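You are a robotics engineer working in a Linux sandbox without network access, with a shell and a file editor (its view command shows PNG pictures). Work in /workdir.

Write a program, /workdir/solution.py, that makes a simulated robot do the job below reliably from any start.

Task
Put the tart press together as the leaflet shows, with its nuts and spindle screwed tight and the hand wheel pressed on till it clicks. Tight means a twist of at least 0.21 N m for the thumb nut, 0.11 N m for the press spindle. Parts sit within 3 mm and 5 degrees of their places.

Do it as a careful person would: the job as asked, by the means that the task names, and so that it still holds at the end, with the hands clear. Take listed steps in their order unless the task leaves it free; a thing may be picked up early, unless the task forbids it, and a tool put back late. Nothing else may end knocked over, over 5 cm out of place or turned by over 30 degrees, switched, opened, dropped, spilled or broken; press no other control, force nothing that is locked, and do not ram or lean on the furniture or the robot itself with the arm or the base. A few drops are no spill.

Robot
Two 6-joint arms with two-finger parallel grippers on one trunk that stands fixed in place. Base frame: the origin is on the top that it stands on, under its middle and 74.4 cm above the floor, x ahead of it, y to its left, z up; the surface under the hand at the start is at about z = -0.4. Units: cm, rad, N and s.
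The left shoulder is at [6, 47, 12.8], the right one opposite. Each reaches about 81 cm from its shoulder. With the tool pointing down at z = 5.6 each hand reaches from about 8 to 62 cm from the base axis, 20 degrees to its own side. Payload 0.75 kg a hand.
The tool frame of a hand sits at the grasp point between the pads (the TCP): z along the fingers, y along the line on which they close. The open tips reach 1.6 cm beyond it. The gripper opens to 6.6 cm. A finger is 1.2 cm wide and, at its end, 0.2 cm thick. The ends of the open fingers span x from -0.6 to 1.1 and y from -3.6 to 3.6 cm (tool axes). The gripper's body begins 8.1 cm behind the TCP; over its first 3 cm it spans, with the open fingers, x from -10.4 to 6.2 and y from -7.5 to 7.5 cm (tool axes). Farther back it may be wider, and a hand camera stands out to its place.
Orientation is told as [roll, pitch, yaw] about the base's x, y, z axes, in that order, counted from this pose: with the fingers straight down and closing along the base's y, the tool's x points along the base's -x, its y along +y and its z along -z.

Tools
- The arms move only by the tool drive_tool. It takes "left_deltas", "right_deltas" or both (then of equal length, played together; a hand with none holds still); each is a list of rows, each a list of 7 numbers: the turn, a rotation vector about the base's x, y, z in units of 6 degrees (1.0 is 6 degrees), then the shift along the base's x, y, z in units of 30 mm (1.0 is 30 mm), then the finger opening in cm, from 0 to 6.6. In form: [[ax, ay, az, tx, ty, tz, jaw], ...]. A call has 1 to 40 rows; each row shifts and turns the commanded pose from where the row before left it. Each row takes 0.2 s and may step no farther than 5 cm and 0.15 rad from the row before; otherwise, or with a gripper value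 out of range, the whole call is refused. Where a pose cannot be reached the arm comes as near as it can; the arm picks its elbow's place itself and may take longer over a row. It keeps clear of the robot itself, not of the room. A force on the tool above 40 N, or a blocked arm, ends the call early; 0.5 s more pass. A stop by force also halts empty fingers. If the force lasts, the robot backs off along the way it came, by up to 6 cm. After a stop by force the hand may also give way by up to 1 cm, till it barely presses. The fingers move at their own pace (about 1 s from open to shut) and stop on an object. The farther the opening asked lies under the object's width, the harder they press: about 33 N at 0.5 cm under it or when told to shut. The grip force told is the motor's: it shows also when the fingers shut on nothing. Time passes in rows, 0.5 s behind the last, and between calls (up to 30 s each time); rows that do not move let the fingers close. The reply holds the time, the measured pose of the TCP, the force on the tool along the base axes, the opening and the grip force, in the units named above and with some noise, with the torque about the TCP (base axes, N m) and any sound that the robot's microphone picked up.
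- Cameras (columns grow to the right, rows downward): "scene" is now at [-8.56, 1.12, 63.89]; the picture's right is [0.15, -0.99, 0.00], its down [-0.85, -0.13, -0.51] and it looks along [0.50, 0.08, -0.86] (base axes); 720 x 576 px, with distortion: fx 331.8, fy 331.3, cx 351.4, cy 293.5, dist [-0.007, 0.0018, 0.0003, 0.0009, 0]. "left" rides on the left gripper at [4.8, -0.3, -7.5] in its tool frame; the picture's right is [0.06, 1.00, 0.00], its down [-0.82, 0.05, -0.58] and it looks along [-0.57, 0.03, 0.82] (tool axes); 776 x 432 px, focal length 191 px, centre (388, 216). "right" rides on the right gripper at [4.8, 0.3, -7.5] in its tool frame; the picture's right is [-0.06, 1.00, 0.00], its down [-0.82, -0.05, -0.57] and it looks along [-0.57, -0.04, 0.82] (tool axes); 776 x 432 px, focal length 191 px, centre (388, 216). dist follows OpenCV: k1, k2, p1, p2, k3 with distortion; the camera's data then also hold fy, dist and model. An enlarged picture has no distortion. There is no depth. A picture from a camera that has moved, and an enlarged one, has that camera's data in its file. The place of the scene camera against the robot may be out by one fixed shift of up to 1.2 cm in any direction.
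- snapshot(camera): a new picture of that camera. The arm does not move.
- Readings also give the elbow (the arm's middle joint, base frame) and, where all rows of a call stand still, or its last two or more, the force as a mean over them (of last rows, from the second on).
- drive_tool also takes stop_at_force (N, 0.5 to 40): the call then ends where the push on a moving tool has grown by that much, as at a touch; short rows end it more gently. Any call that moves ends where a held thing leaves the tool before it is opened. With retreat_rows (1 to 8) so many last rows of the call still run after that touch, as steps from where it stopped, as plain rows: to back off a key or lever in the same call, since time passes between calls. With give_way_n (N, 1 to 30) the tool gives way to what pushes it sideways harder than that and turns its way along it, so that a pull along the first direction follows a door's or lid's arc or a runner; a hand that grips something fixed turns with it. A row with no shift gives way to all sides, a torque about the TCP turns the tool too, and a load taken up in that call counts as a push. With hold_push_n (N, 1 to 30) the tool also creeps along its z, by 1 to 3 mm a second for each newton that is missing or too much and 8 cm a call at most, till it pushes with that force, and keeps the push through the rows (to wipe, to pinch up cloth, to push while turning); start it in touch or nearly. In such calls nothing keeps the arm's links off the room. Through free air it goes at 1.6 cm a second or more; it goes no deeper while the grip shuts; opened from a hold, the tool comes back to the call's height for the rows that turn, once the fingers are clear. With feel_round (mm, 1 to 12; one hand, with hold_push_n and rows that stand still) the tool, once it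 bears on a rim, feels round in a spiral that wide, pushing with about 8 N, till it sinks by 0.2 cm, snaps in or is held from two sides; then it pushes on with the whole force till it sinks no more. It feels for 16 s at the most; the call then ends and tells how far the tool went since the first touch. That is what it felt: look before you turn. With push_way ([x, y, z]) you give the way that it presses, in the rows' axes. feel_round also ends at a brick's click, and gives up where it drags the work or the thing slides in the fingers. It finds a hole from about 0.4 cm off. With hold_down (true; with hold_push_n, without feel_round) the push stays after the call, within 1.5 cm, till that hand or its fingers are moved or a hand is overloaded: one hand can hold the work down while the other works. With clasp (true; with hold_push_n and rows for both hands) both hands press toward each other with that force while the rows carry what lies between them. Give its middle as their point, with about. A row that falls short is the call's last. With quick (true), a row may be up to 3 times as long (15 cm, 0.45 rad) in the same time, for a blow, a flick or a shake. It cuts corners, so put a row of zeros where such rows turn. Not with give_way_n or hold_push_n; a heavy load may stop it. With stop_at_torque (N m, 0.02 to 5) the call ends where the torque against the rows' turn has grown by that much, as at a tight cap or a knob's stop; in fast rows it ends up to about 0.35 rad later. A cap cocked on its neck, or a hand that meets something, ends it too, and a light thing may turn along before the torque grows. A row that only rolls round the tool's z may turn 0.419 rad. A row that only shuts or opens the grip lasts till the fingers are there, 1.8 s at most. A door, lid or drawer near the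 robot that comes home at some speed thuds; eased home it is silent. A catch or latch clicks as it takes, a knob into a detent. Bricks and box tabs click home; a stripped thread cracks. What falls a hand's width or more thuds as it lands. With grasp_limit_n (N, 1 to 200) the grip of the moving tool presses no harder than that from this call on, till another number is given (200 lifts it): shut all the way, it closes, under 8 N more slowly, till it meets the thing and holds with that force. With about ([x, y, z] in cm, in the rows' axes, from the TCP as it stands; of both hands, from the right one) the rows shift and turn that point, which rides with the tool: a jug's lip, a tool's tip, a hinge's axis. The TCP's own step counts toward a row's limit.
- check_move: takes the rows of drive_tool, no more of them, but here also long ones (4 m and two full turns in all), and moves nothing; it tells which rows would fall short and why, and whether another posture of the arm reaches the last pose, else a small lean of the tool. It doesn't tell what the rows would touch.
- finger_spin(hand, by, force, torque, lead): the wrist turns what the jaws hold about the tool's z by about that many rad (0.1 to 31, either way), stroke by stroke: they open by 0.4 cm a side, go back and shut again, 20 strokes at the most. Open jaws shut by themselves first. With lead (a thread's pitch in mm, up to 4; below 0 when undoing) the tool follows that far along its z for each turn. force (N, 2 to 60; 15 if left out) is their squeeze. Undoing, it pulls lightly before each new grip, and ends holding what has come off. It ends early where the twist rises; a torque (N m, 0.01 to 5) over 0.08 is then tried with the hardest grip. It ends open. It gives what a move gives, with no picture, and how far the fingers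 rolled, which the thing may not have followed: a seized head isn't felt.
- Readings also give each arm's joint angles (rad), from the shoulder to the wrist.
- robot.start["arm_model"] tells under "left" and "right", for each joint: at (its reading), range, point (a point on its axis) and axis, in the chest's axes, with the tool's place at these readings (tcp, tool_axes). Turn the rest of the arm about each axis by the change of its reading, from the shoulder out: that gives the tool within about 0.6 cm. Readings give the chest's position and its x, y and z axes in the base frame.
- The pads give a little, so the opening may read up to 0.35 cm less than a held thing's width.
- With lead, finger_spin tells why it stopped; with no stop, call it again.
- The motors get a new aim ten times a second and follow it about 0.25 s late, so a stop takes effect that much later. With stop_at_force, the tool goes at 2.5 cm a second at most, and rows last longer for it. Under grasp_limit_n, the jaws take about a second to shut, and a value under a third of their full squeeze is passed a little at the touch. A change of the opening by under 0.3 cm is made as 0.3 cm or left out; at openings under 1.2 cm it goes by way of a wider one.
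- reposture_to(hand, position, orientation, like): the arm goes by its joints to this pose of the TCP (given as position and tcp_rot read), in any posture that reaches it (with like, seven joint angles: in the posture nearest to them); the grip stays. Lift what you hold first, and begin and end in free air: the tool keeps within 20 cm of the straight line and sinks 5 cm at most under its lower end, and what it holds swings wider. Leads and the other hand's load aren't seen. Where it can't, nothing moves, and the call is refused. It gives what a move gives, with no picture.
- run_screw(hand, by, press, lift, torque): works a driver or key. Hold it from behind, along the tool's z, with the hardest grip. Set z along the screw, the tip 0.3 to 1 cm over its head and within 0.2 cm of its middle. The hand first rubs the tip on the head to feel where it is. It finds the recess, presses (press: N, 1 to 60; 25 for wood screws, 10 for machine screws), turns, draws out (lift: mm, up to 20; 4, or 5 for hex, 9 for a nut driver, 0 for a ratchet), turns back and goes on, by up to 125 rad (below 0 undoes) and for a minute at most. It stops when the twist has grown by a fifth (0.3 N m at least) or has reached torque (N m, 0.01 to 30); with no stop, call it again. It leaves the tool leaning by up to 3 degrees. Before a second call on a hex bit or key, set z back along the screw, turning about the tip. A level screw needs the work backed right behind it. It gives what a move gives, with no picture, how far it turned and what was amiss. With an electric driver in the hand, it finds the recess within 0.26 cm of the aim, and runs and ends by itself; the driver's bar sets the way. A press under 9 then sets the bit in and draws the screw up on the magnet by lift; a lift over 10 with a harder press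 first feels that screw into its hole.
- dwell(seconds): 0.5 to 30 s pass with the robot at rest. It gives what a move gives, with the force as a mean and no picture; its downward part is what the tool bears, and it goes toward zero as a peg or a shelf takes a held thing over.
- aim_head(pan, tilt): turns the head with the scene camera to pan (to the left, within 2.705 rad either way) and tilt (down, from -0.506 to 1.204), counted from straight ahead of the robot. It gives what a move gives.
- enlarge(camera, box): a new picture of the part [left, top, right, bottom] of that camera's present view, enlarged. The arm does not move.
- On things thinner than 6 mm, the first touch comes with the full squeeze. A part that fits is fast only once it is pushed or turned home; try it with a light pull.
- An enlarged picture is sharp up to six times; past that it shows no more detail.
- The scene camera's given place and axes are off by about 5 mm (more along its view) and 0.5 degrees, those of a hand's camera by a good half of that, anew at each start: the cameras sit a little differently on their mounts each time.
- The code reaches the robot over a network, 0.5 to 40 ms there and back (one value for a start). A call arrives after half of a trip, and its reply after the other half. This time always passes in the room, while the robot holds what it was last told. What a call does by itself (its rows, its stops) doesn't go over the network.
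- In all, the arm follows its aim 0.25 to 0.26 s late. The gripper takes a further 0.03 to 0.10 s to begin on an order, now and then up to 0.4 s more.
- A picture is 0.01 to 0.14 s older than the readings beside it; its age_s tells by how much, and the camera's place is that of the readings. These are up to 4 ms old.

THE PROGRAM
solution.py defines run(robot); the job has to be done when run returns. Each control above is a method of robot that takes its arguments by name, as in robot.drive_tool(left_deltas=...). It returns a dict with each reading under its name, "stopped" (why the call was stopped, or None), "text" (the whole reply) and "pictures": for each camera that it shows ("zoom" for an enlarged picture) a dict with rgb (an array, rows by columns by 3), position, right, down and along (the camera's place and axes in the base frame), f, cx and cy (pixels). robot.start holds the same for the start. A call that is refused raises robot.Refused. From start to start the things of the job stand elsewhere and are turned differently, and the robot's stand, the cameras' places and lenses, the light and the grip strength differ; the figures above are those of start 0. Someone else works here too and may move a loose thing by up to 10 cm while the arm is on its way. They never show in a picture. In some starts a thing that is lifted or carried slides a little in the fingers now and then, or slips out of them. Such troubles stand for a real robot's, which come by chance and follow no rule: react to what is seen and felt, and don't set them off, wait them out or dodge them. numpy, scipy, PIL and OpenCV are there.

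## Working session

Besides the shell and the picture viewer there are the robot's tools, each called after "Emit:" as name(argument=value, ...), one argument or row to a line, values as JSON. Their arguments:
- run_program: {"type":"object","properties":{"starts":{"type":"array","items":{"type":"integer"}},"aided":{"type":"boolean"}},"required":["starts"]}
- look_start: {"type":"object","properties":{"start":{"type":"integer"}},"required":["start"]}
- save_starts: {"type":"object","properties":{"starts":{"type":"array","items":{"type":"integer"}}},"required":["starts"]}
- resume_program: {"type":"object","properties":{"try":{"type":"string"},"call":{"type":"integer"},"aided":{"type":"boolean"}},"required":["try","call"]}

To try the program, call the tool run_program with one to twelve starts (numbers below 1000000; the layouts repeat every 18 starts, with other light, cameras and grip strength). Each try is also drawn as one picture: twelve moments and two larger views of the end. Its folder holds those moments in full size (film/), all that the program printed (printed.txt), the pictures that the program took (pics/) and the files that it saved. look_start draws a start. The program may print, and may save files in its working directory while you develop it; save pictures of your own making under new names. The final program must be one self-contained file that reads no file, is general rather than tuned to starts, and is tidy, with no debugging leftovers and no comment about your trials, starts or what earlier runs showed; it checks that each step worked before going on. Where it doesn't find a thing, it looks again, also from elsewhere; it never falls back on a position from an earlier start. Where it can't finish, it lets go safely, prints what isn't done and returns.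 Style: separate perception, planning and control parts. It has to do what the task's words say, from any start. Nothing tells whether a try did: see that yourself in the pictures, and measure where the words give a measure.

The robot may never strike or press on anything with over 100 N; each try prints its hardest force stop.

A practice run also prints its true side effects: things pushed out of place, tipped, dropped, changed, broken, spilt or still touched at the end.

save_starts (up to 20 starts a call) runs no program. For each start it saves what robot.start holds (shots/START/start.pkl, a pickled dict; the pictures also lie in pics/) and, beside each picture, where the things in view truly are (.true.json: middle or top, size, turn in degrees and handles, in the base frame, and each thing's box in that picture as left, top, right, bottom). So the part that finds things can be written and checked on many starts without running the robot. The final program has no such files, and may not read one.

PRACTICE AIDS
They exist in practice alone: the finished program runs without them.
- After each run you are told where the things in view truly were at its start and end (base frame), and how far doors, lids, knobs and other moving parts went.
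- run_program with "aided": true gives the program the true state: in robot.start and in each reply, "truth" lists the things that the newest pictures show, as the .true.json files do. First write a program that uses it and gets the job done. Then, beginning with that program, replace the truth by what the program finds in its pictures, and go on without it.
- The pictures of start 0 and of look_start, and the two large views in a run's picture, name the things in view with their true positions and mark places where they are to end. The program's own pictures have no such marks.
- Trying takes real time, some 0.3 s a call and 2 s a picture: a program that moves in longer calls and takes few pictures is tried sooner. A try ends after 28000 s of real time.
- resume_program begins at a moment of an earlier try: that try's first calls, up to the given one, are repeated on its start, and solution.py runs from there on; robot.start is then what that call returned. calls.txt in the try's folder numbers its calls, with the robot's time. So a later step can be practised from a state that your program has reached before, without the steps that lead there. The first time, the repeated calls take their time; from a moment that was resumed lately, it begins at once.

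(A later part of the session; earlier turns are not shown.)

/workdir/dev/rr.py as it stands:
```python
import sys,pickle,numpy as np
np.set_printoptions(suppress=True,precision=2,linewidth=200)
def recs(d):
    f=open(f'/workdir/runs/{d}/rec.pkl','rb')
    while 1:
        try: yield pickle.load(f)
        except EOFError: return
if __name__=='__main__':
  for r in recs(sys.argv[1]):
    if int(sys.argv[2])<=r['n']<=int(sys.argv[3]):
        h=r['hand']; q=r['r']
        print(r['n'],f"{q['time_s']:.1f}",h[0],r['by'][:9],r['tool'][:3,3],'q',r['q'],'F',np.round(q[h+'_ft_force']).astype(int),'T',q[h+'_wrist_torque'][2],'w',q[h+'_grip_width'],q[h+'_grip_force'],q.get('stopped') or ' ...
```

View /workdir/runs/050_start122/film.png

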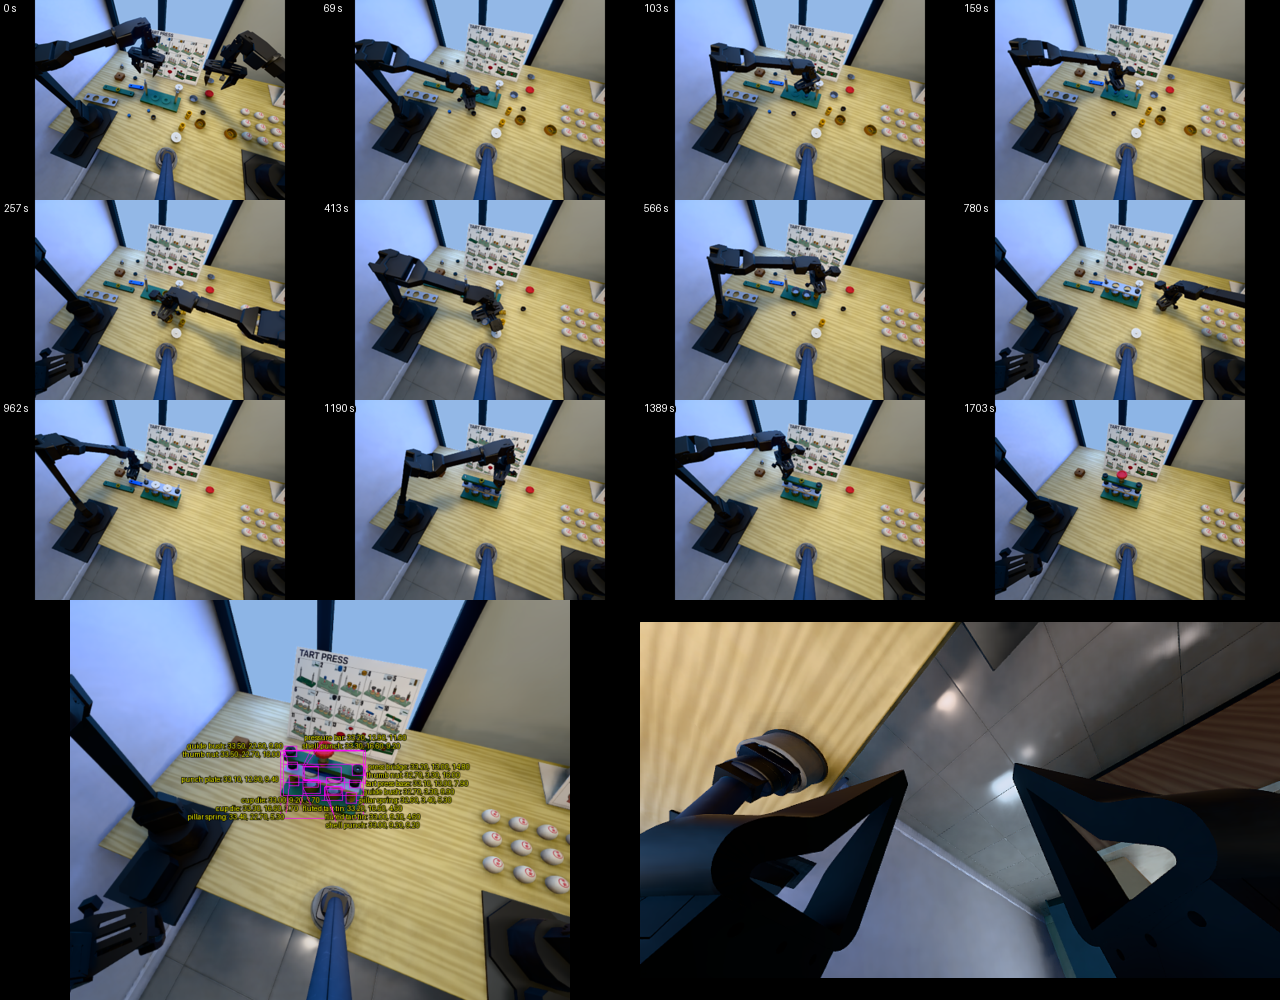

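Emit:
run_program(
  starts=[126,127,128,129,130,131,132,140,141,143],
)

```text
start 126: the program ran to its end; ended at 1688 s after 1329 calls; force stops 0; side effects: none; picture: runs/051_start126/film.png
truly, at the start (base frame, cm): tart press base middle [39.3, 13.4, 7.6], turned -93.0 degrees; centring peg middle [48.9, 22.4, 0.1], turned 146.0 degrees; cup die middle [25.4, -15.6, 0.6], turned 173.0 degrees; fluted tart tin middle [47.6, -21.2, 0.3], turned -179.0 degrees; pillar spring middle [50.8, -14.0, 2.7], turned 16.0 degrees; guide bush middle [20.6, 16.3, 0.4], turned 64.0 degrees; shell punch middle [34.9, -15.5, 2.0], turned -53.0 degrees; centring peg middle [41.4, -6.4, 0.1], turned -138.0 degrees; cup die middle [25.7, 6.0, 0.6], turned 112.0 degrees; fluted tart tin middle [49.2, -1.5, 0.3], turned 118.0 degrees; pillar spring middle [27.5, -22.5, 2.7], turned 85.0 degrees; guide bush middle [17.6, 7.3, 0.4], turned 20.0 degrees; shell punch middle [9.9, -28.0, 2.0], turned 97.0 degrees; punch plate middle [16.9, 26.2, -0.1], turned 160.0 degrees; pressure bar middle [47.8, 37.3, -0.1], turned 132.0 degrees; press bridge middle [38.1, 40.4, 0.5], turned -89.0 degrees
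truly, at the end (base frame, cm): tart press base middle [39.3, 13.4, 7.6], turned -93.0 degrees; cup die middle [39.6, 17.0, 3.4], turned -154.0 degrees; fluted tart tin middle [39.6, 17.1, 4.3], turned -95.0 degrees; pillar spring middle [38.7, 3.7, 4.9], turned 87.0 degrees; guide bush middle [39.9, 23.0, 9.6], turned 94.0 degrees; shell punch middle [39.1, 9.6, 8.9], turned 5.0 degrees; cup die middle [39.1, 9.6, 3.4], turned -143.0 degrees; fluted tart tin middle [39.1, 9.6, 4.3], turned 112.0 degrees; pillar spring middle [39.9, 23.0, 4.9], turned 156.0 degrees; guide bush middle [38.8, 3.7, 9.6], turned 49.0 degrees; shell punch middle [39.6, 17.0, 8.9], turned 136.0 degrees; punch plate middle [39.3, 13.3, 9.0], turned 87.0 degrees; pressure bar middle [39.4, 13.3, 11.2], turned 87.0 degrees; press bridge middle [39.3, 13.4, 14.5], turned -93.0 degrees; thumb nut middle [39.8, 23.0, 15.7], turned 41.0 degrees; thumb nut middle [38.8, 3.7, 15.7], turned -122.0 degrees
The press is put together.

start 127: the program ran to its end; ended at 1676 s after 1275 calls; force stops 0; side effects: none; picture: runs/051_start127/film.png
truly, at the start (base frame, cm): tart press base middle [36.1, 3.9, 8.2], turned -90.0 degrees; centring peg middle [12.5, 20.2, 0.7], turned 163.0 degrees; cup die middle [24.3, 2.7, 1.2], turned 35.0 degrees; fluted tart tin middle [43.1, -24.2, 0.9], turned -92.0 degrees; pillar spring middle [35.4, -40.9, 3.4], turned 13.0 degrees; guide bush middle [25.8, -5.5, 1.0], turned -164.0 degrees; shell punch middle [40.6, -16.3, 2.6], turned 92.0 degrees; centring peg middle [34.1, -11.9, 0.7], turned -98.0 degrees; cup die middle [8.5, -14.7, 1.2], turned -36.0 degrees; fluted tart tin middle [22.5, -30.0, 0.9], turned -3.0 degrees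; pillar spring middle [15.7, -34.6, 3.4], turned -153.0 degrees; guide bush middle [10.9, -2.8, 1.0], turned -75.0 degrees; shell punch middle [55.0, -29.4, 2.6], turned -62.0 degrees; punch plate middle [21.8, 38.2, 0.5], turned -87.0 degrees; pressure bar middle [41.2, 23.6, 0.5], turned 165.0 degrees; press bridge middle [30.3, 37.4, 1.1], turned -82.0 degrees
truly, at the end (base frame, cm): tart press base middle [36.1, 3.9, 8.2], turned -90.0 degrees; cup die middle [36.2, 0.2, 4.0], turned 154.0 degrees; fluted tart tin middle [36.1, 0.2, 4.9], turned -100.0 degrees; pillar spring middle [36.2, -5.8, 5.6], turned 57.0 degrees; guide bush middle [36.1, -5.7, 10.2], turned -148.0 degrees; shell punch middle [36.1, 0.2, 9.5], turned 99.0 degrees; cup die middle [36.1, 7.7, 4.0], turned -161.0 degrees; fluted tart tin middle [36.1, 7.6, 4.9], turned -88.0 degrees; pillar spring middle [36.0, 13.7, 5.6], turned 139.0 degrees; guide bush middle [36.1, 13.6, 10.2], turned -72.0 degrees; shell punch middle [36.0, 7.6, 9.5], turned 27.0 degrees; punch plate middle [36.1, 3.9, 9.7], turned 90.0 degrees; pressure bar middle [36.1, 4.0, 11.9], turned 90.0 degrees; press bridge middle [36.1, 4.0, 15.1], turned -90.0 degrees; thumb nut middle [36.1, -5.8, 16.3], turned -134.0 degrees; thumb nut middle [36.1, 13.6, 16.3], turned 117.0 degrees
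The press is put together.

start 128: the program ran to its end; ended at 1603 s after 1245 calls; force stops 0; side effects: none; picture: runs/051_start128/film.png
truly, at the start (base frame, cm): tart press base middle [25.7, 9.3, 7.7], turned 176.0 degrees; centring peg middle [43.2, 9.6, 0.3], turned -23.0 degrees; cup die middle [25.3, -27.9, 0.7], turned 114.0 degrees; fluted tart tin middle [30.8, -17.8, 0.4], turned -71.0 degrees; pillar spring middle [41.8, -16.7, 2.9], turned 124.0 degrees; guide bush middle [11.4, -8.7, 0.5], turned -77.0 degrees; shell punch middle [37.7, -40.3, 2.1], turned -10.0 degrees; centring peg middle [48.6, 23.9, 0.3], turned 63.0 degrees; cup die middle [19.3, -11.3, 0.7], turned 92.0 degrees; fluted tart tin middle [18.8, -41.1, 0.4], turned 35.0 degrees; pillar spring middle [49.4, -35.9, 2.9], turned -100.0 degrees; guide bush middle [22.8, -0.9, 0.5], turned -32.0 degrees; shell punch middle [38.2, -2.9, 2.1], turned 86.0 degrees; punch plate middle [23.3, 31.6, 0.0], turned -91.0 degrees; pressure bar middle [42.0, 22.6, 0.0], turned -71.0 degrees; press bridge middle [30.6, 35.4, 0.6], turned -88.0 degrees
truly, at the end (base frame, cm): tart press base middle [25.7, 9.3, 7.7], turned 176.0 degrees; cup die middle [22.1, 9.7, 3.5], turned 2.0 degrees; fluted tart tin middle [29.5, 8.8, 4.4], turned -167.0 degrees; pillar spring middle [35.4, 8.6, 5.1], turned 166.0 degrees; guide bush middle [16.1, 10.1, 9.7], turned -71.0 degrees; shell punch middle [22.1, 9.6, 9.0], turned -88.0 degrees; cup die middle [29.5, 8.9, 3.5], turned 116.0 degrees; fluted tart tin middle [22.1, 9.7, 4.4], turned -44.0 degrees; pillar spring middle [16.1, 9.9, 5.1], turned -54.0 degrees; guide bush middle [35.5, 8.5, 9.7], turned -12.0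 degrees; shell punch middle [29.5, 9.0, 9.0], turned 96.0 degrees; punch plate middle [25.7, 9.3, 9.2], turned -5.0 degrees; pressure bar middle [25.7, 9.3, 11.4], turned -5.0 degrees; press bridge middle [25.8, 9.2, 14.6], turned -4.0 degrees; thumb nut middle [16.1, 10.0, 15.8], turned -123.0 degrees; thumb nut middle [35.4, 8.6, 15.8], turned 169.0 degrees
The press is put together.

start 129: the program ran to its end; ended at 1570 s after 1227 calls; force stops 0; side effects: none; picture: runs/051_start129/film.png
truly, at the start (base frame, cm): tart press base middle [31.3, 5.9, 7.8], turned 77.0 degrees; centring peg middle [49.0, 14.1, 0.3], turned -60.0 degrees; cup die middle [35.9, -22.2, 0.8], turned -64.0 degrees; fluted tart tin middle [9.8, -5.0, 0.5], turned -82.0 degrees; pillar spring middle [42.7, -12.7, 3.0], turned -103.0 degrees; guide bush middle [49.0, -2.0, 0.6], turned 138.0 degrees; shell punch middle [26.6, -19.4, 2.2], turned 26.0 degrees; centring peg middle [17.8, 12.3, 0.3], turned -4.0 degrees; cup die middle [48.0, -32.4, 0.8], turned 86.0 degrees; fluted tart tin middle [12.4, -24.0, 0.5], turned -125.0 degrees; pillar spring middle [24.0, -11.1, 3.0], turned 6.0 degrees; guide bush middle [13.8, 12.6, 0.6], turned 89.0 degrees; shell punch middle [55.7, -20.8, 2.2], turned 144.0 degrees; punch plate middle [24.9, 37.1, 0.1], turned 73.0 degrees; pressure bar middle [56.7, 40.8, 0.1], turned -13.0 degrees; press bridge middle [5.7, 19.4, 0.7], turned -93.0 degrees
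truly, at the end (base frame, cm): tart press base middle [31.3, 5.9, 7.8], turned 77.0 degrees; cup die middle [30.5, 2.4, 3.6], turned -63.0 degrees; fluted tart tin middle [30.5, 2.4, 4.5], turned -98.0 degrees; pillar spring middle [33.5, 15.4, 5.2], turned -28.0 degrees; guide bush middle [29.2, -3.5, 9.8], turned 116.0 degrees; shell punch middle [30.5, 2.3, 9.1], turned 35.0 degrees; cup die middle [32.2, 9.6, 3.6], turned -157.0 degrees; fluted tart tin middle [32.1, 9.5, 4.5], turned 80.0 degrees; pillar spring middle [29.1, -3.6, 5.2], turned 4.0 degrees; guide bush middle [33.5, 15.4, 9.8], turned 115.0 degrees; shell punch middle [32.2, 9.5, 9.1], turned -173.0 degrees; punch plate middle [31.3, 5.9, 9.3], turned 77.0 degrees; pressure bar middle [31.4, 5.8, 11.5], turned -103.0 degrees; press bridge middle [31.3, 5.9, 14.7], turned -103.0 degrees; thumb nut middle [29.2, -3.5, 15.9], turned -152.0 degrees; thumb nut middle [33.5, 15.4, 15.9], turned 1.0 degrees
The press is put together.

start 130: the program ran to its end; ended at 1460 s after 1207 calls; force stops 0; side effects: none; picture: runs/051_start130/film.png
truly, at the start (base frame, cm): tart press base middle [38.3, 36.7, 7.4], turned -88.0 degrees; centring peg middle [19.9, 37.3, -0.1], turned 23.0 degrees; cup die middle [49.0, 13.7, 0.4], turned -90.0 degrees; fluted tart tin middle [21.1, 10.7, 0.1], turned -9.0 degrees; pillar spring middle [34.4, 19.8, 2.6], turned 44.0 degrees; guide bush middle [34.9, 6.9, 0.2], turned -171.0 degrees; shell punch middle [61.2, 1.4, 1.8], turned -24.0 degrees; centring peg middle [48.4, 30.7, -0.1], turned -4.0 degrees; cup die middle [36.3, -7.3, 0.4], turned 159.0 degrees; fluted tart tin middle [47.8, -7.2, 0.1], turned -168.0 degrees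; pillar spring middle [10.8, 19.0, 2.6], turned -27.0 degrees; guide bush middle [19.9, 29.7, 0.2], turned -7.0 degrees; shell punch middle [49.7, 4.5, 1.8], turned 147.0 degrees; punch plate middle [20.9, 73.9, -0.3], turned 54.0 degrees; pressure bar middle [44.5, 57.8, -0.3], turned -69.0 degrees; press bridge middle [35.5, 65.2, 0.3], turned -90.0 degrees
truly, at the end (base frame, cm): tart press base middle [38.2, 36.7, 7.4], turned -88.0 degrees; cup die middle [38.4, 33.0, 3.2], turned 1.0 degrees; fluted tart tin middle [38.3, 33.0, 4.1], turned 0.0 degrees; pillar spring middle [38.4, 27.0, 4.8], turned 71.0 degrees; guide bush middle [37.9, 46.4, 9.4], turned -133.0 degrees; shell punch middle [38.1, 40.4, 8.7], turned -108.0 degrees; cup die middle [38.1, 40.4, 3.2], turned -68.0 degrees; fluted tart tin middle [38.1, 40.5, 4.1], turned -116.0 degrees; pillar spring middle [37.8, 46.3, 4.8], turned 38.0 degrees; guide bush middle [38.5, 27.0, 9.4], turned 3.0 degrees; shell punch middle [38.3, 33.0, 8.7], turned 170.0 degrees; punch plate middle [38.2, 36.8, 8.9], turned -88.0 degrees; pressure bar middle [38.2, 36.8, 11.1], turned -88.0 degrees; press bridge middle [38.2, 36.7, 14.3], turned 92.0 degrees; thumb nut middle [38.4, 27.0, 15.5], turned -69.0 degrees; thumb nut middle [37.9, 46.4, 15.5], turned 68.0 degrees
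The press is put together.

start 131: the program ran to its end; ended at 1563 s after 1211 calls; force stops 0; side effects: none; picture: runs/051_start131/film.png
truly, at the start (base frame, cm): tart press base middle [35.2, 4.9, 7.9], turned -84.0 degrees; centring peg middle [22.9, 10.5, 0.5], turned -125.0 degrees; cup die middle [16.1, 4.2, 0.9], turned 98.0 degrees; fluted tart tin middle [21.4, -22.3, 0.6], turned 76.0 degrees; pillar spring middle [14.3, -23.2, 3.1], turned -143.0 degrees; guide bush middle [48.7, 8.1, 0.7], turned 39.0 degrees; shell punch middle [16.2, -10.1, 2.3], turned 145.0 degrees; centring peg middle [8.5, 8.9, 0.5], turned 71.0 degrees; cup die middle [30.4, -29.7, 0.9], turned 119.0 degrees; fluted tart tin middle [55.1, -25.6, 0.6], turned 4.0 degrees; pillar spring middle [31.9, -17.3, 3.1], turned 72.0 degrees; guide bush middle [41.2, -17.1, 0.7], turned -179.0 degrees; shell punch middle [47.0, -1.4, 2.3], turned -3.0 degrees; punch plate middle [21.3, 32.1, 0.2], turned -119.0 degrees; pressure bar middle [52.1, 39.1, 0.2], turned -134.0 degrees; press bridge middle [33.3, 42.6, 0.8], turned -91.0 degrees
truly, at the end (base frame, cm): tart press base middle [35.2, 4.9, 7.9], turned -84.0 degrees; cup die middle [35.7, 1.1, 3.7], turned -127.0 degrees; fluted tart tin middle [35.6, 1.0, 4.6], turned -38.0 degrees; pillar spring middle [34.1, 14.6, 5.3], turned -109.0 degrees; guide bush middle [34.2, 14.5, 9.9], turned 28.0 degrees; shell punch middle [35.0, 8.6, 9.2], turned 159.0 degrees; cup die middle [34.9, 8.6, 3.7], turned 50.0 degrees; fluted tart tin middle [34.8, 8.6, 4.6], turned 49.0 degrees; pillar spring middle [36.2, -4.9, 5.3], turned 70.0 degrees; guide bush middle [36.3, -4.8, 10.0], turned -169.0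 degrees; shell punch middle [35.7, 1.2, 9.2], turned -14.0 degrees; punch plate middle [35.3, 4.9, 9.4], turned -84.0 degrees; pressure bar middle [35.3, 4.9, 11.6], turned 96.0 degrees; press bridge middle [35.2, 4.9, 14.8], turned -84.0 degrees; thumb nut middle [34.2, 14.5, 16.0], turned -72.0 degrees; thumb nut middle [36.2, -4.8, 16.0], turned -172.0 degrees
The press is put together.

start 132: the program ran to its end; ended at 1754 s after 1374 calls; force stops 0; side effects: none; picture: runs/051_start132/film.png
truly, at the start (base frame, cm): tart press base middle [39.7, 8.2, 7.7], turned -85.0 degrees; centring peg middle [12.7, 37.1, 0.3], turned -79.0 degrees; cup die middle [26.9, 10.7, 0.7], turned 93.0 degrees; fluted tart tin middle [12.1, -14.2, 0.4], turned 25.0 degrees; pillar spring middle [27.9, -2.3, 2.9], turned 173.0 degrees; guide bush middle [7.5, 4.4, 0.5], turned -98.0 degrees; shell punch middle [33.1, -15.4, 2.1], turned -84.0 degrees; centring peg middle [32.8, 26.1, 0.3], turned 6.0 degrees; cup die middle [40.5, -24.7, 0.7], turned 64.0 degrees; fluted tart tin middle [56.5, -26.3, 0.4], turned 172.0 degrees; pillar spring middle [40.7, -12.1, 2.9], turned 16.0 degrees; guide bush middle [17.1, 1.2, 0.5], turned 132.0 degrees; shell punch middle [15.7, -31.6, 2.1], turned -108.0 degrees; punch plate middle [26.2, 36.6, 0.0], turned -92.0 degrees; pressure bar middle [51.9, 31.8, 0.0], turned 164.0 degrees; press bridge middle [48.0, 52.6, 0.6], turned -7.0 degrees
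truly, at the end (base frame, cm): tart press base middle [39.7, 8.2, 7.7], turned -85.0 degrees; cup die middle [40.1, 4.4, 3.5], turned -152.0 degrees; fluted tart tin middle [40.1, 4.4, 4.4], turned 57.0 degrees; pillar spring middle [38.8, 17.9, 5.1], turned -154.0 degrees; guide bush middle [38.8, 17.8, 9.7], turned -80.0 degrees; shell punch middle [40.1, 4.5, 9.0], turned -46.0 degrees; cup die middle [39.4, 11.8, 3.5], turned 146.0 degrees; fluted tart tin middle [39.4, 11.8, 4.4], turned -88.0 degrees; pillar spring middle [40.6, -1.5, 5.1], turned 16.0 degrees; guide bush middle [40.6, -1.4, 9.7], turned 104.0 degrees; shell punch middle [39.4, 11.9, 9.0], turned -51.0 degrees; punch plate middle [39.7, 8.2, 9.2], turned 95.0 degrees; pressure bar middle [39.8, 8.1, 11.4], turned 95.0 degrees; press bridge middle [39.7, 8.3, 14.6], turned -85.0 degrees; thumb nut middle [40.6, -1.5, 15.8], turned -170.0 degrees; thumb nut middle [38.8, 17.9, 15.8], turned 28.0 degrees
The press is put together.

start 140: the program ran to its end; ended at 1615 s after 1277 calls; force stops 0; side effects: none; picture: runs/051_start140/film.png
truly, at the start (base frame, cm): tart press base middle [33.1, 13.0, 8.1], turned -92.0 degrees; centring peg middle [16.3, 27.9, 0.7], turned 170.0 degrees; cup die middle [23.9, -13.8, 1.1], turned -146.0 degrees; fluted tart tin middle [60.3, -17.0, 0.8], turned -55.0 degrees; pillar spring middle [26.1, -6.1, 3.3], turned 71.0 degrees; guide bush middle [19.4, 13.3, 0.9], turned 103.0 degrees; shell punch middle [11.2, -2.1, 2.5], turned -80.0 degrees; centring peg middle [23.1, 17.7, 0.7], turned -83.0 degrees; cup die middle [23.1, -30.4, 1.1], turned -76.0 degrees; fluted tart tin middle [40.4, -7.6, 0.8], turned -13.0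 degrees; pillar spring middle [17.8, -3.8, 3.3], turned 152.0 degrees; guide bush middle [31.8, -14.6, 0.9], turned -121.0 degrees; shell punch middle [44.9, 3.5, 2.5], turned 175.0 degrees; punch plate middle [21.2, 51.3, 0.4], turned 94.0 degrees; pressure bar middle [38.9, 33.2, 0.4], turned 96.0 degrees; press bridge middle [31.7, 43.6, 1.0], turned -90.0 degrees
truly, at the end (base frame, cm): tart press base middle [33.1, 13.0, 8.1], turned -92.0 degrees; cup die middle [32.9, 9.3, 3.9], turned -125.0 degrees; fluted tart tin middle [33.3, 16.7, 4.8], turned 4.0 degrees; pillar spring middle [32.7, 3.2, 5.5], turned 84.0 degrees; guide bush middle [32.7, 3.3, 10.1], turned 28.0 degrees; shell punch middle [33.3, 16.7, 9.4], turned -79.0 degrees; cup die middle [33.3, 16.6, 3.9], turned -21.0 degrees; fluted tart tin middle [32.9, 9.3, 4.8], turned -7.0 degrees; pillar spring middle [33.6, 22.7, 5.5], turned -178.0 degrees; guide bush middle [33.5, 22.7, 10.1], turned -79.0 degrees; shell punch middle [33.0, 9.3, 9.4], turned 165.0 degrees; punch plate middle [33.1, 13.0, 9.6], turned -92.0 degrees; pressure bar middle [33.2, 12.9, 11.8], turned 87.0 degrees; press bridge middle [33.1, 13.0, 15.0], turned -92.0 degrees; thumb nut middle [32.7, 3.3, 16.2], turned 65.0 degrees; thumb nut middle [33.5, 22.7, 16.2], turned 60.0 degrees
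The press is put together.

start 141: the program ran to its end; ended at 1666 s after 1298 calls; force stops 0; side effects: none; picture: runs/051_start141/film.png
truly, at the start (base frame, cm): tart press base middle [32.2, 5.9, 7.9], turned -84.0 degrees; centring peg middle [41.1, 19.8, 0.4], turned -28.0 degrees; cup die middle [41.3, -22.4, 0.8], turned 70.0 degrees; fluted tart tin middle [36.1, -12.8, 0.6], turned 90.0 degrees; pillar spring middle [11.0, -4.0, 3.0], turned 159.0 degrees; guide bush middle [20.8, 16.7, 0.6], turned 94.0 degrees; shell punch middle [53.0, -35.5, 2.3], turned 9.0 degrees; centring peg middle [29.0, -11.2, 0.4], turned -71.0 degrees; cup die middle [22.6, -18.6, 0.8], turned -19.0 degrees; fluted tart tin middle [18.5, 2.6, 0.6], turned 87.0 degrees; pillar spring middle [22.4, -30.2, 3.0], turned 71.0 degrees; guide bush middle [13.1, -24.6, 0.6], turned -130.0 degrees; shell punch middle [27.2, -37.0, 2.3], turned -111.0 degrees; punch plate middle [7.7, 32.5, 0.1], turned -169.0 degrees; pressure bar middle [39.8, 27.4, 0.1], turned -162.0 degrees; press bridge middle [26.2, 38.4, 0.7], turned -82.0 degrees
truly, at the end (base frame, cm): tart press base middle [32.2, 5.9, 7.9], turned -84.0 degrees; cup die middle [31.8, 9.6, 3.6], turned 175.0 degrees; fluted tart tin middle [31.9, 9.6, 4.6], turned 47.0 degrees; pillar spring middle [33.3, -3.9, 5.2], turned 126.0 degrees; guide bush middle [33.3, -3.8, 9.9], turned -9.0 degrees; shell punch middle [31.8, 9.5, 9.2], turned 96.0 degrees; cup die middle [32.5, 2.1, 3.6], turned 64.0 degrees; fluted tart tin middle [32.5, 2.1, 4.6], turned 117.0 degrees; pillar spring middle [31.3, 15.5, 5.2], turned 128.0 degrees; guide bush middle [31.2, 15.5, 9.9], turned -100.0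 degrees; shell punch middle [32.7, 2.2, 9.2], turned -80.0 degrees; punch plate middle [32.2, 5.9, 9.3], turned -84.0 degrees; pressure bar middle [32.3, 5.8, 11.5], turned 96.0 degrees; press bridge middle [32.2, 5.9, 14.7], turned -84.0 degrees; thumb nut middle [31.2, 15.5, 15.9], turned -23.0 degrees; thumb nut middle [33.3, -3.8, 15.9], turned 9.0 degrees
The press is put together.

start 143: the program ran to its end; ended at 1655 s after 1288 calls; force stops 0; side effects: none; picture: runs/051_start143/film.png
truly, at the start (base frame, cm): tart press base middle [34.7, 11.2, 8.3], turned -98.0 degrees; centring peg middle [18.5, 12.5, 0.8], turned -25.0 degrees; cup die middle [47.6, 9.9, 1.3], turned 68.0 degrees; fluted tart tin middle [12.9, -16.3, 1.0], turned -86.0 degrees; pillar spring middle [19.8, -11.1, 3.4], turned -54.0 degrees; guide bush middle [21.8, 6.5, 1.1], turned 131.0 degrees; shell punch middle [37.4, -11.4, 2.7], turned -136.0 degrees; centring peg middle [43.0, 28.0, 0.8], turned 70.0 degrees; cup die middle [15.2, -29.4, 1.3], turned 117.0 degrees; fluted tart tin middle [46.2, -24.0, 1.0], turned -47.0 degrees; pillar spring middle [53.0, -29.5, 3.4], turned -6.0 degrees; guide bush middle [8.9, 24.6, 1.1], turned -31.0 degrees; shell punch middle [54.9, -13.1, 2.7], turned 11.0 degrees; punch plate middle [19.9, 54.6, 0.6], turned -89.0 degrees; pressure bar middle [44.4, 37.4, 0.6], turned 50.0 degrees; press bridge middle [35.4, 40.5, 1.2], turned -94.0 degrees
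truly, at the end (base frame, cm): tart press base middle [34.7, 11.2, 8.3], turned -98.0 degrees; cup die middle [34.3, 7.4, 4.1], turned 55.0 degrees; fluted tart tin middle [34.3, 7.4, 5.0], turned -71.0 degrees; pillar spring middle [33.4, 1.6, 5.6], turned -30.0 degrees; guide bush middle [33.4, 1.6, 10.3], turned 139.0 degrees; shell punch middle [34.2, 7.6, 9.6], turned -121.0 degrees; cup die middle [35.3, 14.8, 4.1], turned 156.0 degrees; fluted tart tin middle [35.3, 14.8, 5.0], turned 44.0 degrees; pillar spring middle [36.1, 20.8, 5.6], turned 90.0 degrees; guide bush middle [36.0, 20.8, 10.3], turned 17.0 degrees; shell punch middle [35.1, 14.9, 9.6], turned 89.0 degrees; punch plate middle [34.6, 11.2, 9.7], turned 82.0 degrees; pressure bar middle [34.7, 11.2, 11.9], turned -98.0 degrees; press bridge middle [34.7, 11.2, 15.2], turned -98.0 degrees; thumb nut middle [36.0, 20.8, 16.4], turned -61.0 degrees; thumb nut middle [33.4, 1.6, 16.4], turned -90.0 degrees
The press is put together.
```

```bash
cd /workdir && cp -r src bak/src051 && ./sb.sh 051 && cat sb.sh && ls runs/051_start126 runs/051_start126/film
```

```text
== 051_start126 The press is put together. 1329|1688 END real 2797 cpu 151 MB 344
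== 051_start127 The press is put together. 1275|1676 END real 2915 cpu 137 MB 369
  30|65 the left arm has no room x3
== 051_start128 The press is put together. 1245|1603 END real 2799 cpu 136 MB 374
  30|65 the left arm has no room x3
  93|140 the peg isn't where it was 
== 051_start129 The press is put together. 1227|1570 END real 2634 cpu 120 MB 369
  678|860 the bridge isn't where it was 
== 051_start130 The press is put together. 1207|1460 END real 2738 cpu 106 MB 347
== 051_start131 The press is put together. 1211|1563 END real 2800 cpu 124 MB 349
== 051_start132 The press is put together. 1374|1754 END real 3048 cpu 160 MB 365
  539|696 the bush isn't free to be gripped x2
  540|698 the left arm ended 3 cm off 
  628|814 the right arm was stopped: the held thing left the tool 
== 051_start140 The press is put together. 1277|1615 END real 2937 cpu 132 MB 357
== 051_start141 The press is put together. 1298|1666 END real 2644 cpu 139 MB 347
== 051_start143 The press is put together. 1288|1655 END real 2681 cpu 135 MB 363
#!/bin/bash
# sb.sh RUN : setbacks of all starts of a run, repeated ones counted
for d in /workdir/runs/$1_start*; do echo "== ${d##*/} $(tail -1 $d/printed.txt | cut -c1-40) $(tail -1 $d/log.txt)"
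grep -E 'SETBACK [^d]|RUMMAGED|DROPTEST|Traceback|Error' $d/log.txt | sed 's/SETBACK //; s/ in row [0-9]* ([a-z]* hand)//; s/ (the readings.*//; s/; the commanded.*//; s/the force on the tool passed its limit//' | cut -c1-110 | awk '{k=$0; sub(/^[0-9|]* /,"",k); if(!(k in n)){o[++m]=k; f[k]=$1} n[k]++} END{for(i=1;i<=m;i++) print "  " f[o[i]], o[i], (n[o[i]]>1?"x" n[o[i]]:"")}'; done
runs/051_start126:
calls.txt
film
film.png
log.txt
ov
pics
printed.txt
rec.pkl
solution.py
st

runs/051_start126/film:
00_0s.png
01_66s.png
02_100s.png
03_162s.png
04_260s.png
05_415s.png
06_569s.png
07_777s.png
08_967s.png
09_1192s.png
10_1399s.png
11_1688s.png
```

View /workdir/runs/051_start141/film.png

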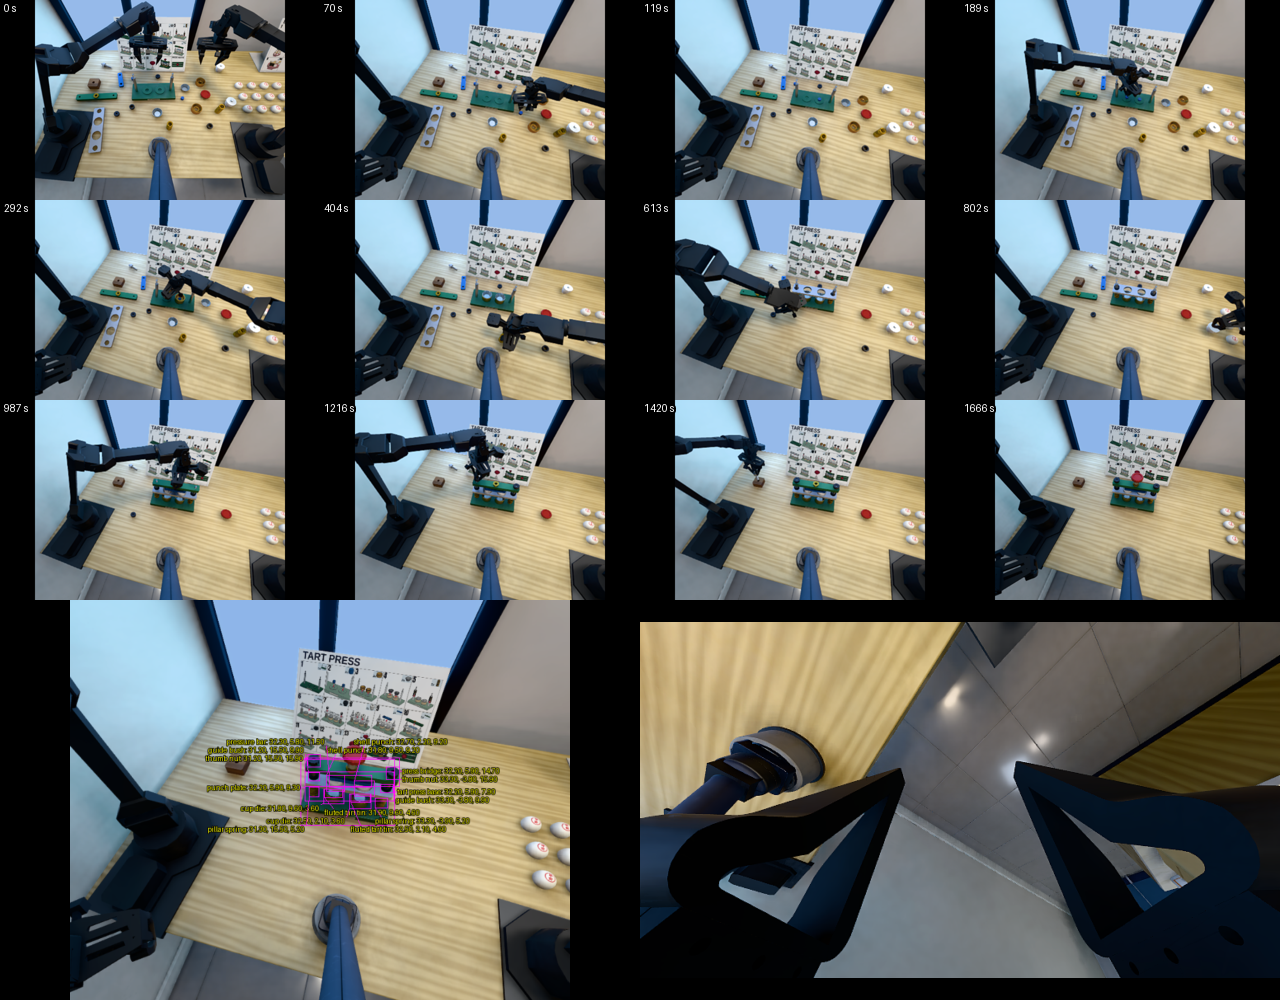

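```bash
cd /workdir && grep -n -E "^(5[2-6][0-9])\|" runs/051_start132/log.txt | cut -c1-260 | head -40; cd dev; python rr.py 051_start132 532 556 | cut -c1-220
```

```text
177:523|672   look tool [0.2 -0.1 -0.3 0.1 -0.2 -0.1] base 0.84 [0.1 -0.1 0.1] bush 0.88 [0.5 -0.4 0.2 -0.2 -0.4 -0.0]
178:523|672 pressed [-96.5 -0.4 92.2 -0.4 0.2 0.0]
179:523|672 STEP bush 9.7
180:523|672 take bush left cost 2.1 [71.4 43.3 30.9 -11.6 3.0 -14.4] [-1.5 0.4 1.7 -0.2 1.1 2.0]
181:526|684   look tool [0.1 0.1 -0.0 0.0 0.0 0.0] base 0.00 [-0.0 -0.0 -0.0] bush 0.88 [-0.6 0.6 0.0 0.0 0.0 0.0]
182:539|696   desc 13 to 0.00 got 0.99 [-0.3 -0.6 -0.1 -0.1 0.0] [0.0 -0.4 4.5]
183:539|696 SETBACK the bush isn't free to be gripped
184:540|698 SETBACK the left arm ended 3 cm off
185:540|698 take bush left cost 2.2 [75.4 42.3 29.9 -11.3 3.9 160.9] [-1.4 0.5 1.6 -0.2 1.1 -1.0]
186:542|706   look tool [0.1 -0.0 -0.0 -0.0 -0.0 0.0] base 0.00 [-0.1 -0.0 -0.0] bush 0.93 [1.0 -0.2 0.0 0.0 0.0 0.0]
187:554|717   desc 12 to 0.00 got 1.19 [0.0 -0.4 -0.5 -0.0 -0.2] [0.8 -3.5 5.9]
188:554|717 SETBACK the bush isn't free to be gripped
189:555|719 STEP recovered
190:555|719 take bush left cost 2.6 [74.3 48.2 29.9 -6.2 -10.2 -121.6] [-1.5 0.3 1.9 -0.2 0.7 -2.4]
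191:557|725   look tool [0.0 -0.0 -0.1 0.0 0.0 0.0] base 0.00 [0.0 -0.0 0.0] bush 0.91 [0.1 0.2 0.0 0.0 0.0 0.0]
192:563|731   desc 6 to 0.00 got -0.09 [0.1 -0.4 0.1 -0.2 -0.1] [0.5 -3.3 5.8]
193:565|733   took 2.77 33.5
194:567|735   look tool [-0.3 0.2 -0.4 -0.0 -0.1 -0.0] base 0.00 [0.0 0.0 0.0] bush 0.92 [0.2 0.3 0.0 0.1 -0.1 -0.0]
195:569|740   look tool [0.3 -0.1 -0.1 0.0 -0.0 0.0] base 0.82 [0.2 -0.1 0.0] bush 0.87 [0.1 0.1 -0.1 0.1 -0.1 -0.0]
532 689.9 l nudge [7.11 4.45 4.09] q [-1.45  0.42  1.66 -0.25  1.12  2.03] F [0 0 4] T -0.09 w 4.16 0.0  
533 690.8 l nudge [7.11 4.45 4.09] q [-1.45  0.42  1.66 -0.25  1.12  2.03] F [0 0 5] T -0.11 w 4.16 0.0  
534 691.7 l nudge [7.11 4.45 4.09] q [-1.45  0.42  1.66 -0.25  1.12  2.03] F [ 0 -1  5] T -0.09 w 4.16 0.0  
535 692.5 l nudge [7.11 4.45 4.09] q [-1.45  0.42  1.66 -0.25  1.12  2.03] F [ 1 -1  5] T -0.07 w 4.16 0.0  
536 693.4 l nudge [7.11 4.45 4.09] q [-1.45  0.42  1.66 -0.25  1.12  2.03] F [0 0 5] T -0.09 w 4.16 0.0  
537 694.3 l nudge [7.11 4.45 4.09] q [-1.45  0.42  1.66 -0.25  1.12  2.03] F [ 0 -2  4] T -0.08 w 4.16 0.0  
538 695.2 l nudge [7.11 4.45 4.09] q [-1.45  0.42  1.66 -0.25  1.12  2.03] F [0 0 4] T -0.09 w 4.16 0.2  
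539 696.1 l nudge [7.11 4.45 4.09] q [-1.45  0.42  1.66 -0.25  1.12  2.03] F [0 0 4] T -0.1 w 4.16 0.1  
540 697.8 l send [7.2  4.69 9.23] q [-1.45  0.35  1.6  -0.23  1.26  2.  ] F [-1  0 -7] T 0.08 w 4.16 0.1  
541 705.9 l send [7.69 4.16 6.63] q [-1.44  0.41  1.59 -0.23  1.22 -1.05] F [ 0 -4  5] T -0.13 w 4.16 0.0  
543 707.6 l send [7.64 4.25 4.18] q [-1.44  0.44  1.63 -0.23  1.15 -1.04] F [ 1 -4  5] T -0.09 w 4.16 0.1  
544 708.3 l nudge [7.64 4.25 4.18] q [-1.44  0.44  1.63 -0.23  1.15 -1.04] F [ 0 -4  5] T -0.06 w 4.16 0.1  
545 709.2 l nudge [7.64 4.25 4.18] q [-1.44  0.44  1.63 -0.23  1.15 -1.04] F [ 1 -3  6] T -0.07 w 4.16 0.0  
546 710.1 l nudge [7.64 4.25 4.18] q [-1.44  0.44  1.63 -0.23  1.15 -1.04] F [ 0 -5  5] T -0.06 w 4.16 0.0  
547 711.0 l nudge [7.64 4.25 4.18] q [-1.44  0.44  1.63 -0.23  1.15 -1.04] F [ 1 -3  5] T -0.04 w 4.16 0.1  
548 712.0 l nudge [7.64 4.25 4.18] q [-1.44  0.44  1.63 -0.23  1.15 -1.04] F [ 0 -4  6] T -0.1 w 4.16 0.1  
549 712.9 l nudge [7.64 4.25 4.18] q [-1.44  0.44  1.63 -0.23  1.15 -1.04] F [ 1 -3  5] T -0.1 w 4.16 0.1  
550 713.8 l nudge [7.64 4.25 4.18] q [-1.44  0.44  1.63 -0.23  1.15 -1.04] F [ 0 -4  5] T -0.1 w 4.16 0.1  
551 714.7 l nudge [7.64 4.25 4.18] q [-1.44  0.44  1.63 -0.23  1.15 -1.04] F [ 1 -3  5] T -0.13 w 4.16 0.0  
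552 715.6 l nudge [7.64 4.25 4.18] q [-1.44  0.44  1.63 -0.23  1.15 -1.04] F [ 2 -4  5] T -0.1 w 4.16 0.1  
553 716.5 l nudge [7.64 4.25 4.18] q [-1.44  0.44  1.63 -0.23  1.15 -1.04] F [ 0 -2  6] T -0.07 w 4.16 0.0  
554 717.4 l nudge [7.64 4.25 4.18] q [-1.44  0.44  1.63 -0.23  1.15 -1.04] F [ 1 -4  6] T -0.07 w 4.16 0.1  
555 719.1 l send [7.67 4.49 9.14] q [-1.44  0.37  1.57 -0.22  1.29 -1.07] F [ 0  1 -9] T 0.1 w 4.16 0.1  
556 725.1 l send [7.47 4.69 6.58] q [-1.47  0.24  1.86 -0.19  0.85 -2.42] F [ 0 -2  5] T -0.04 w 4.16 0.0  
```

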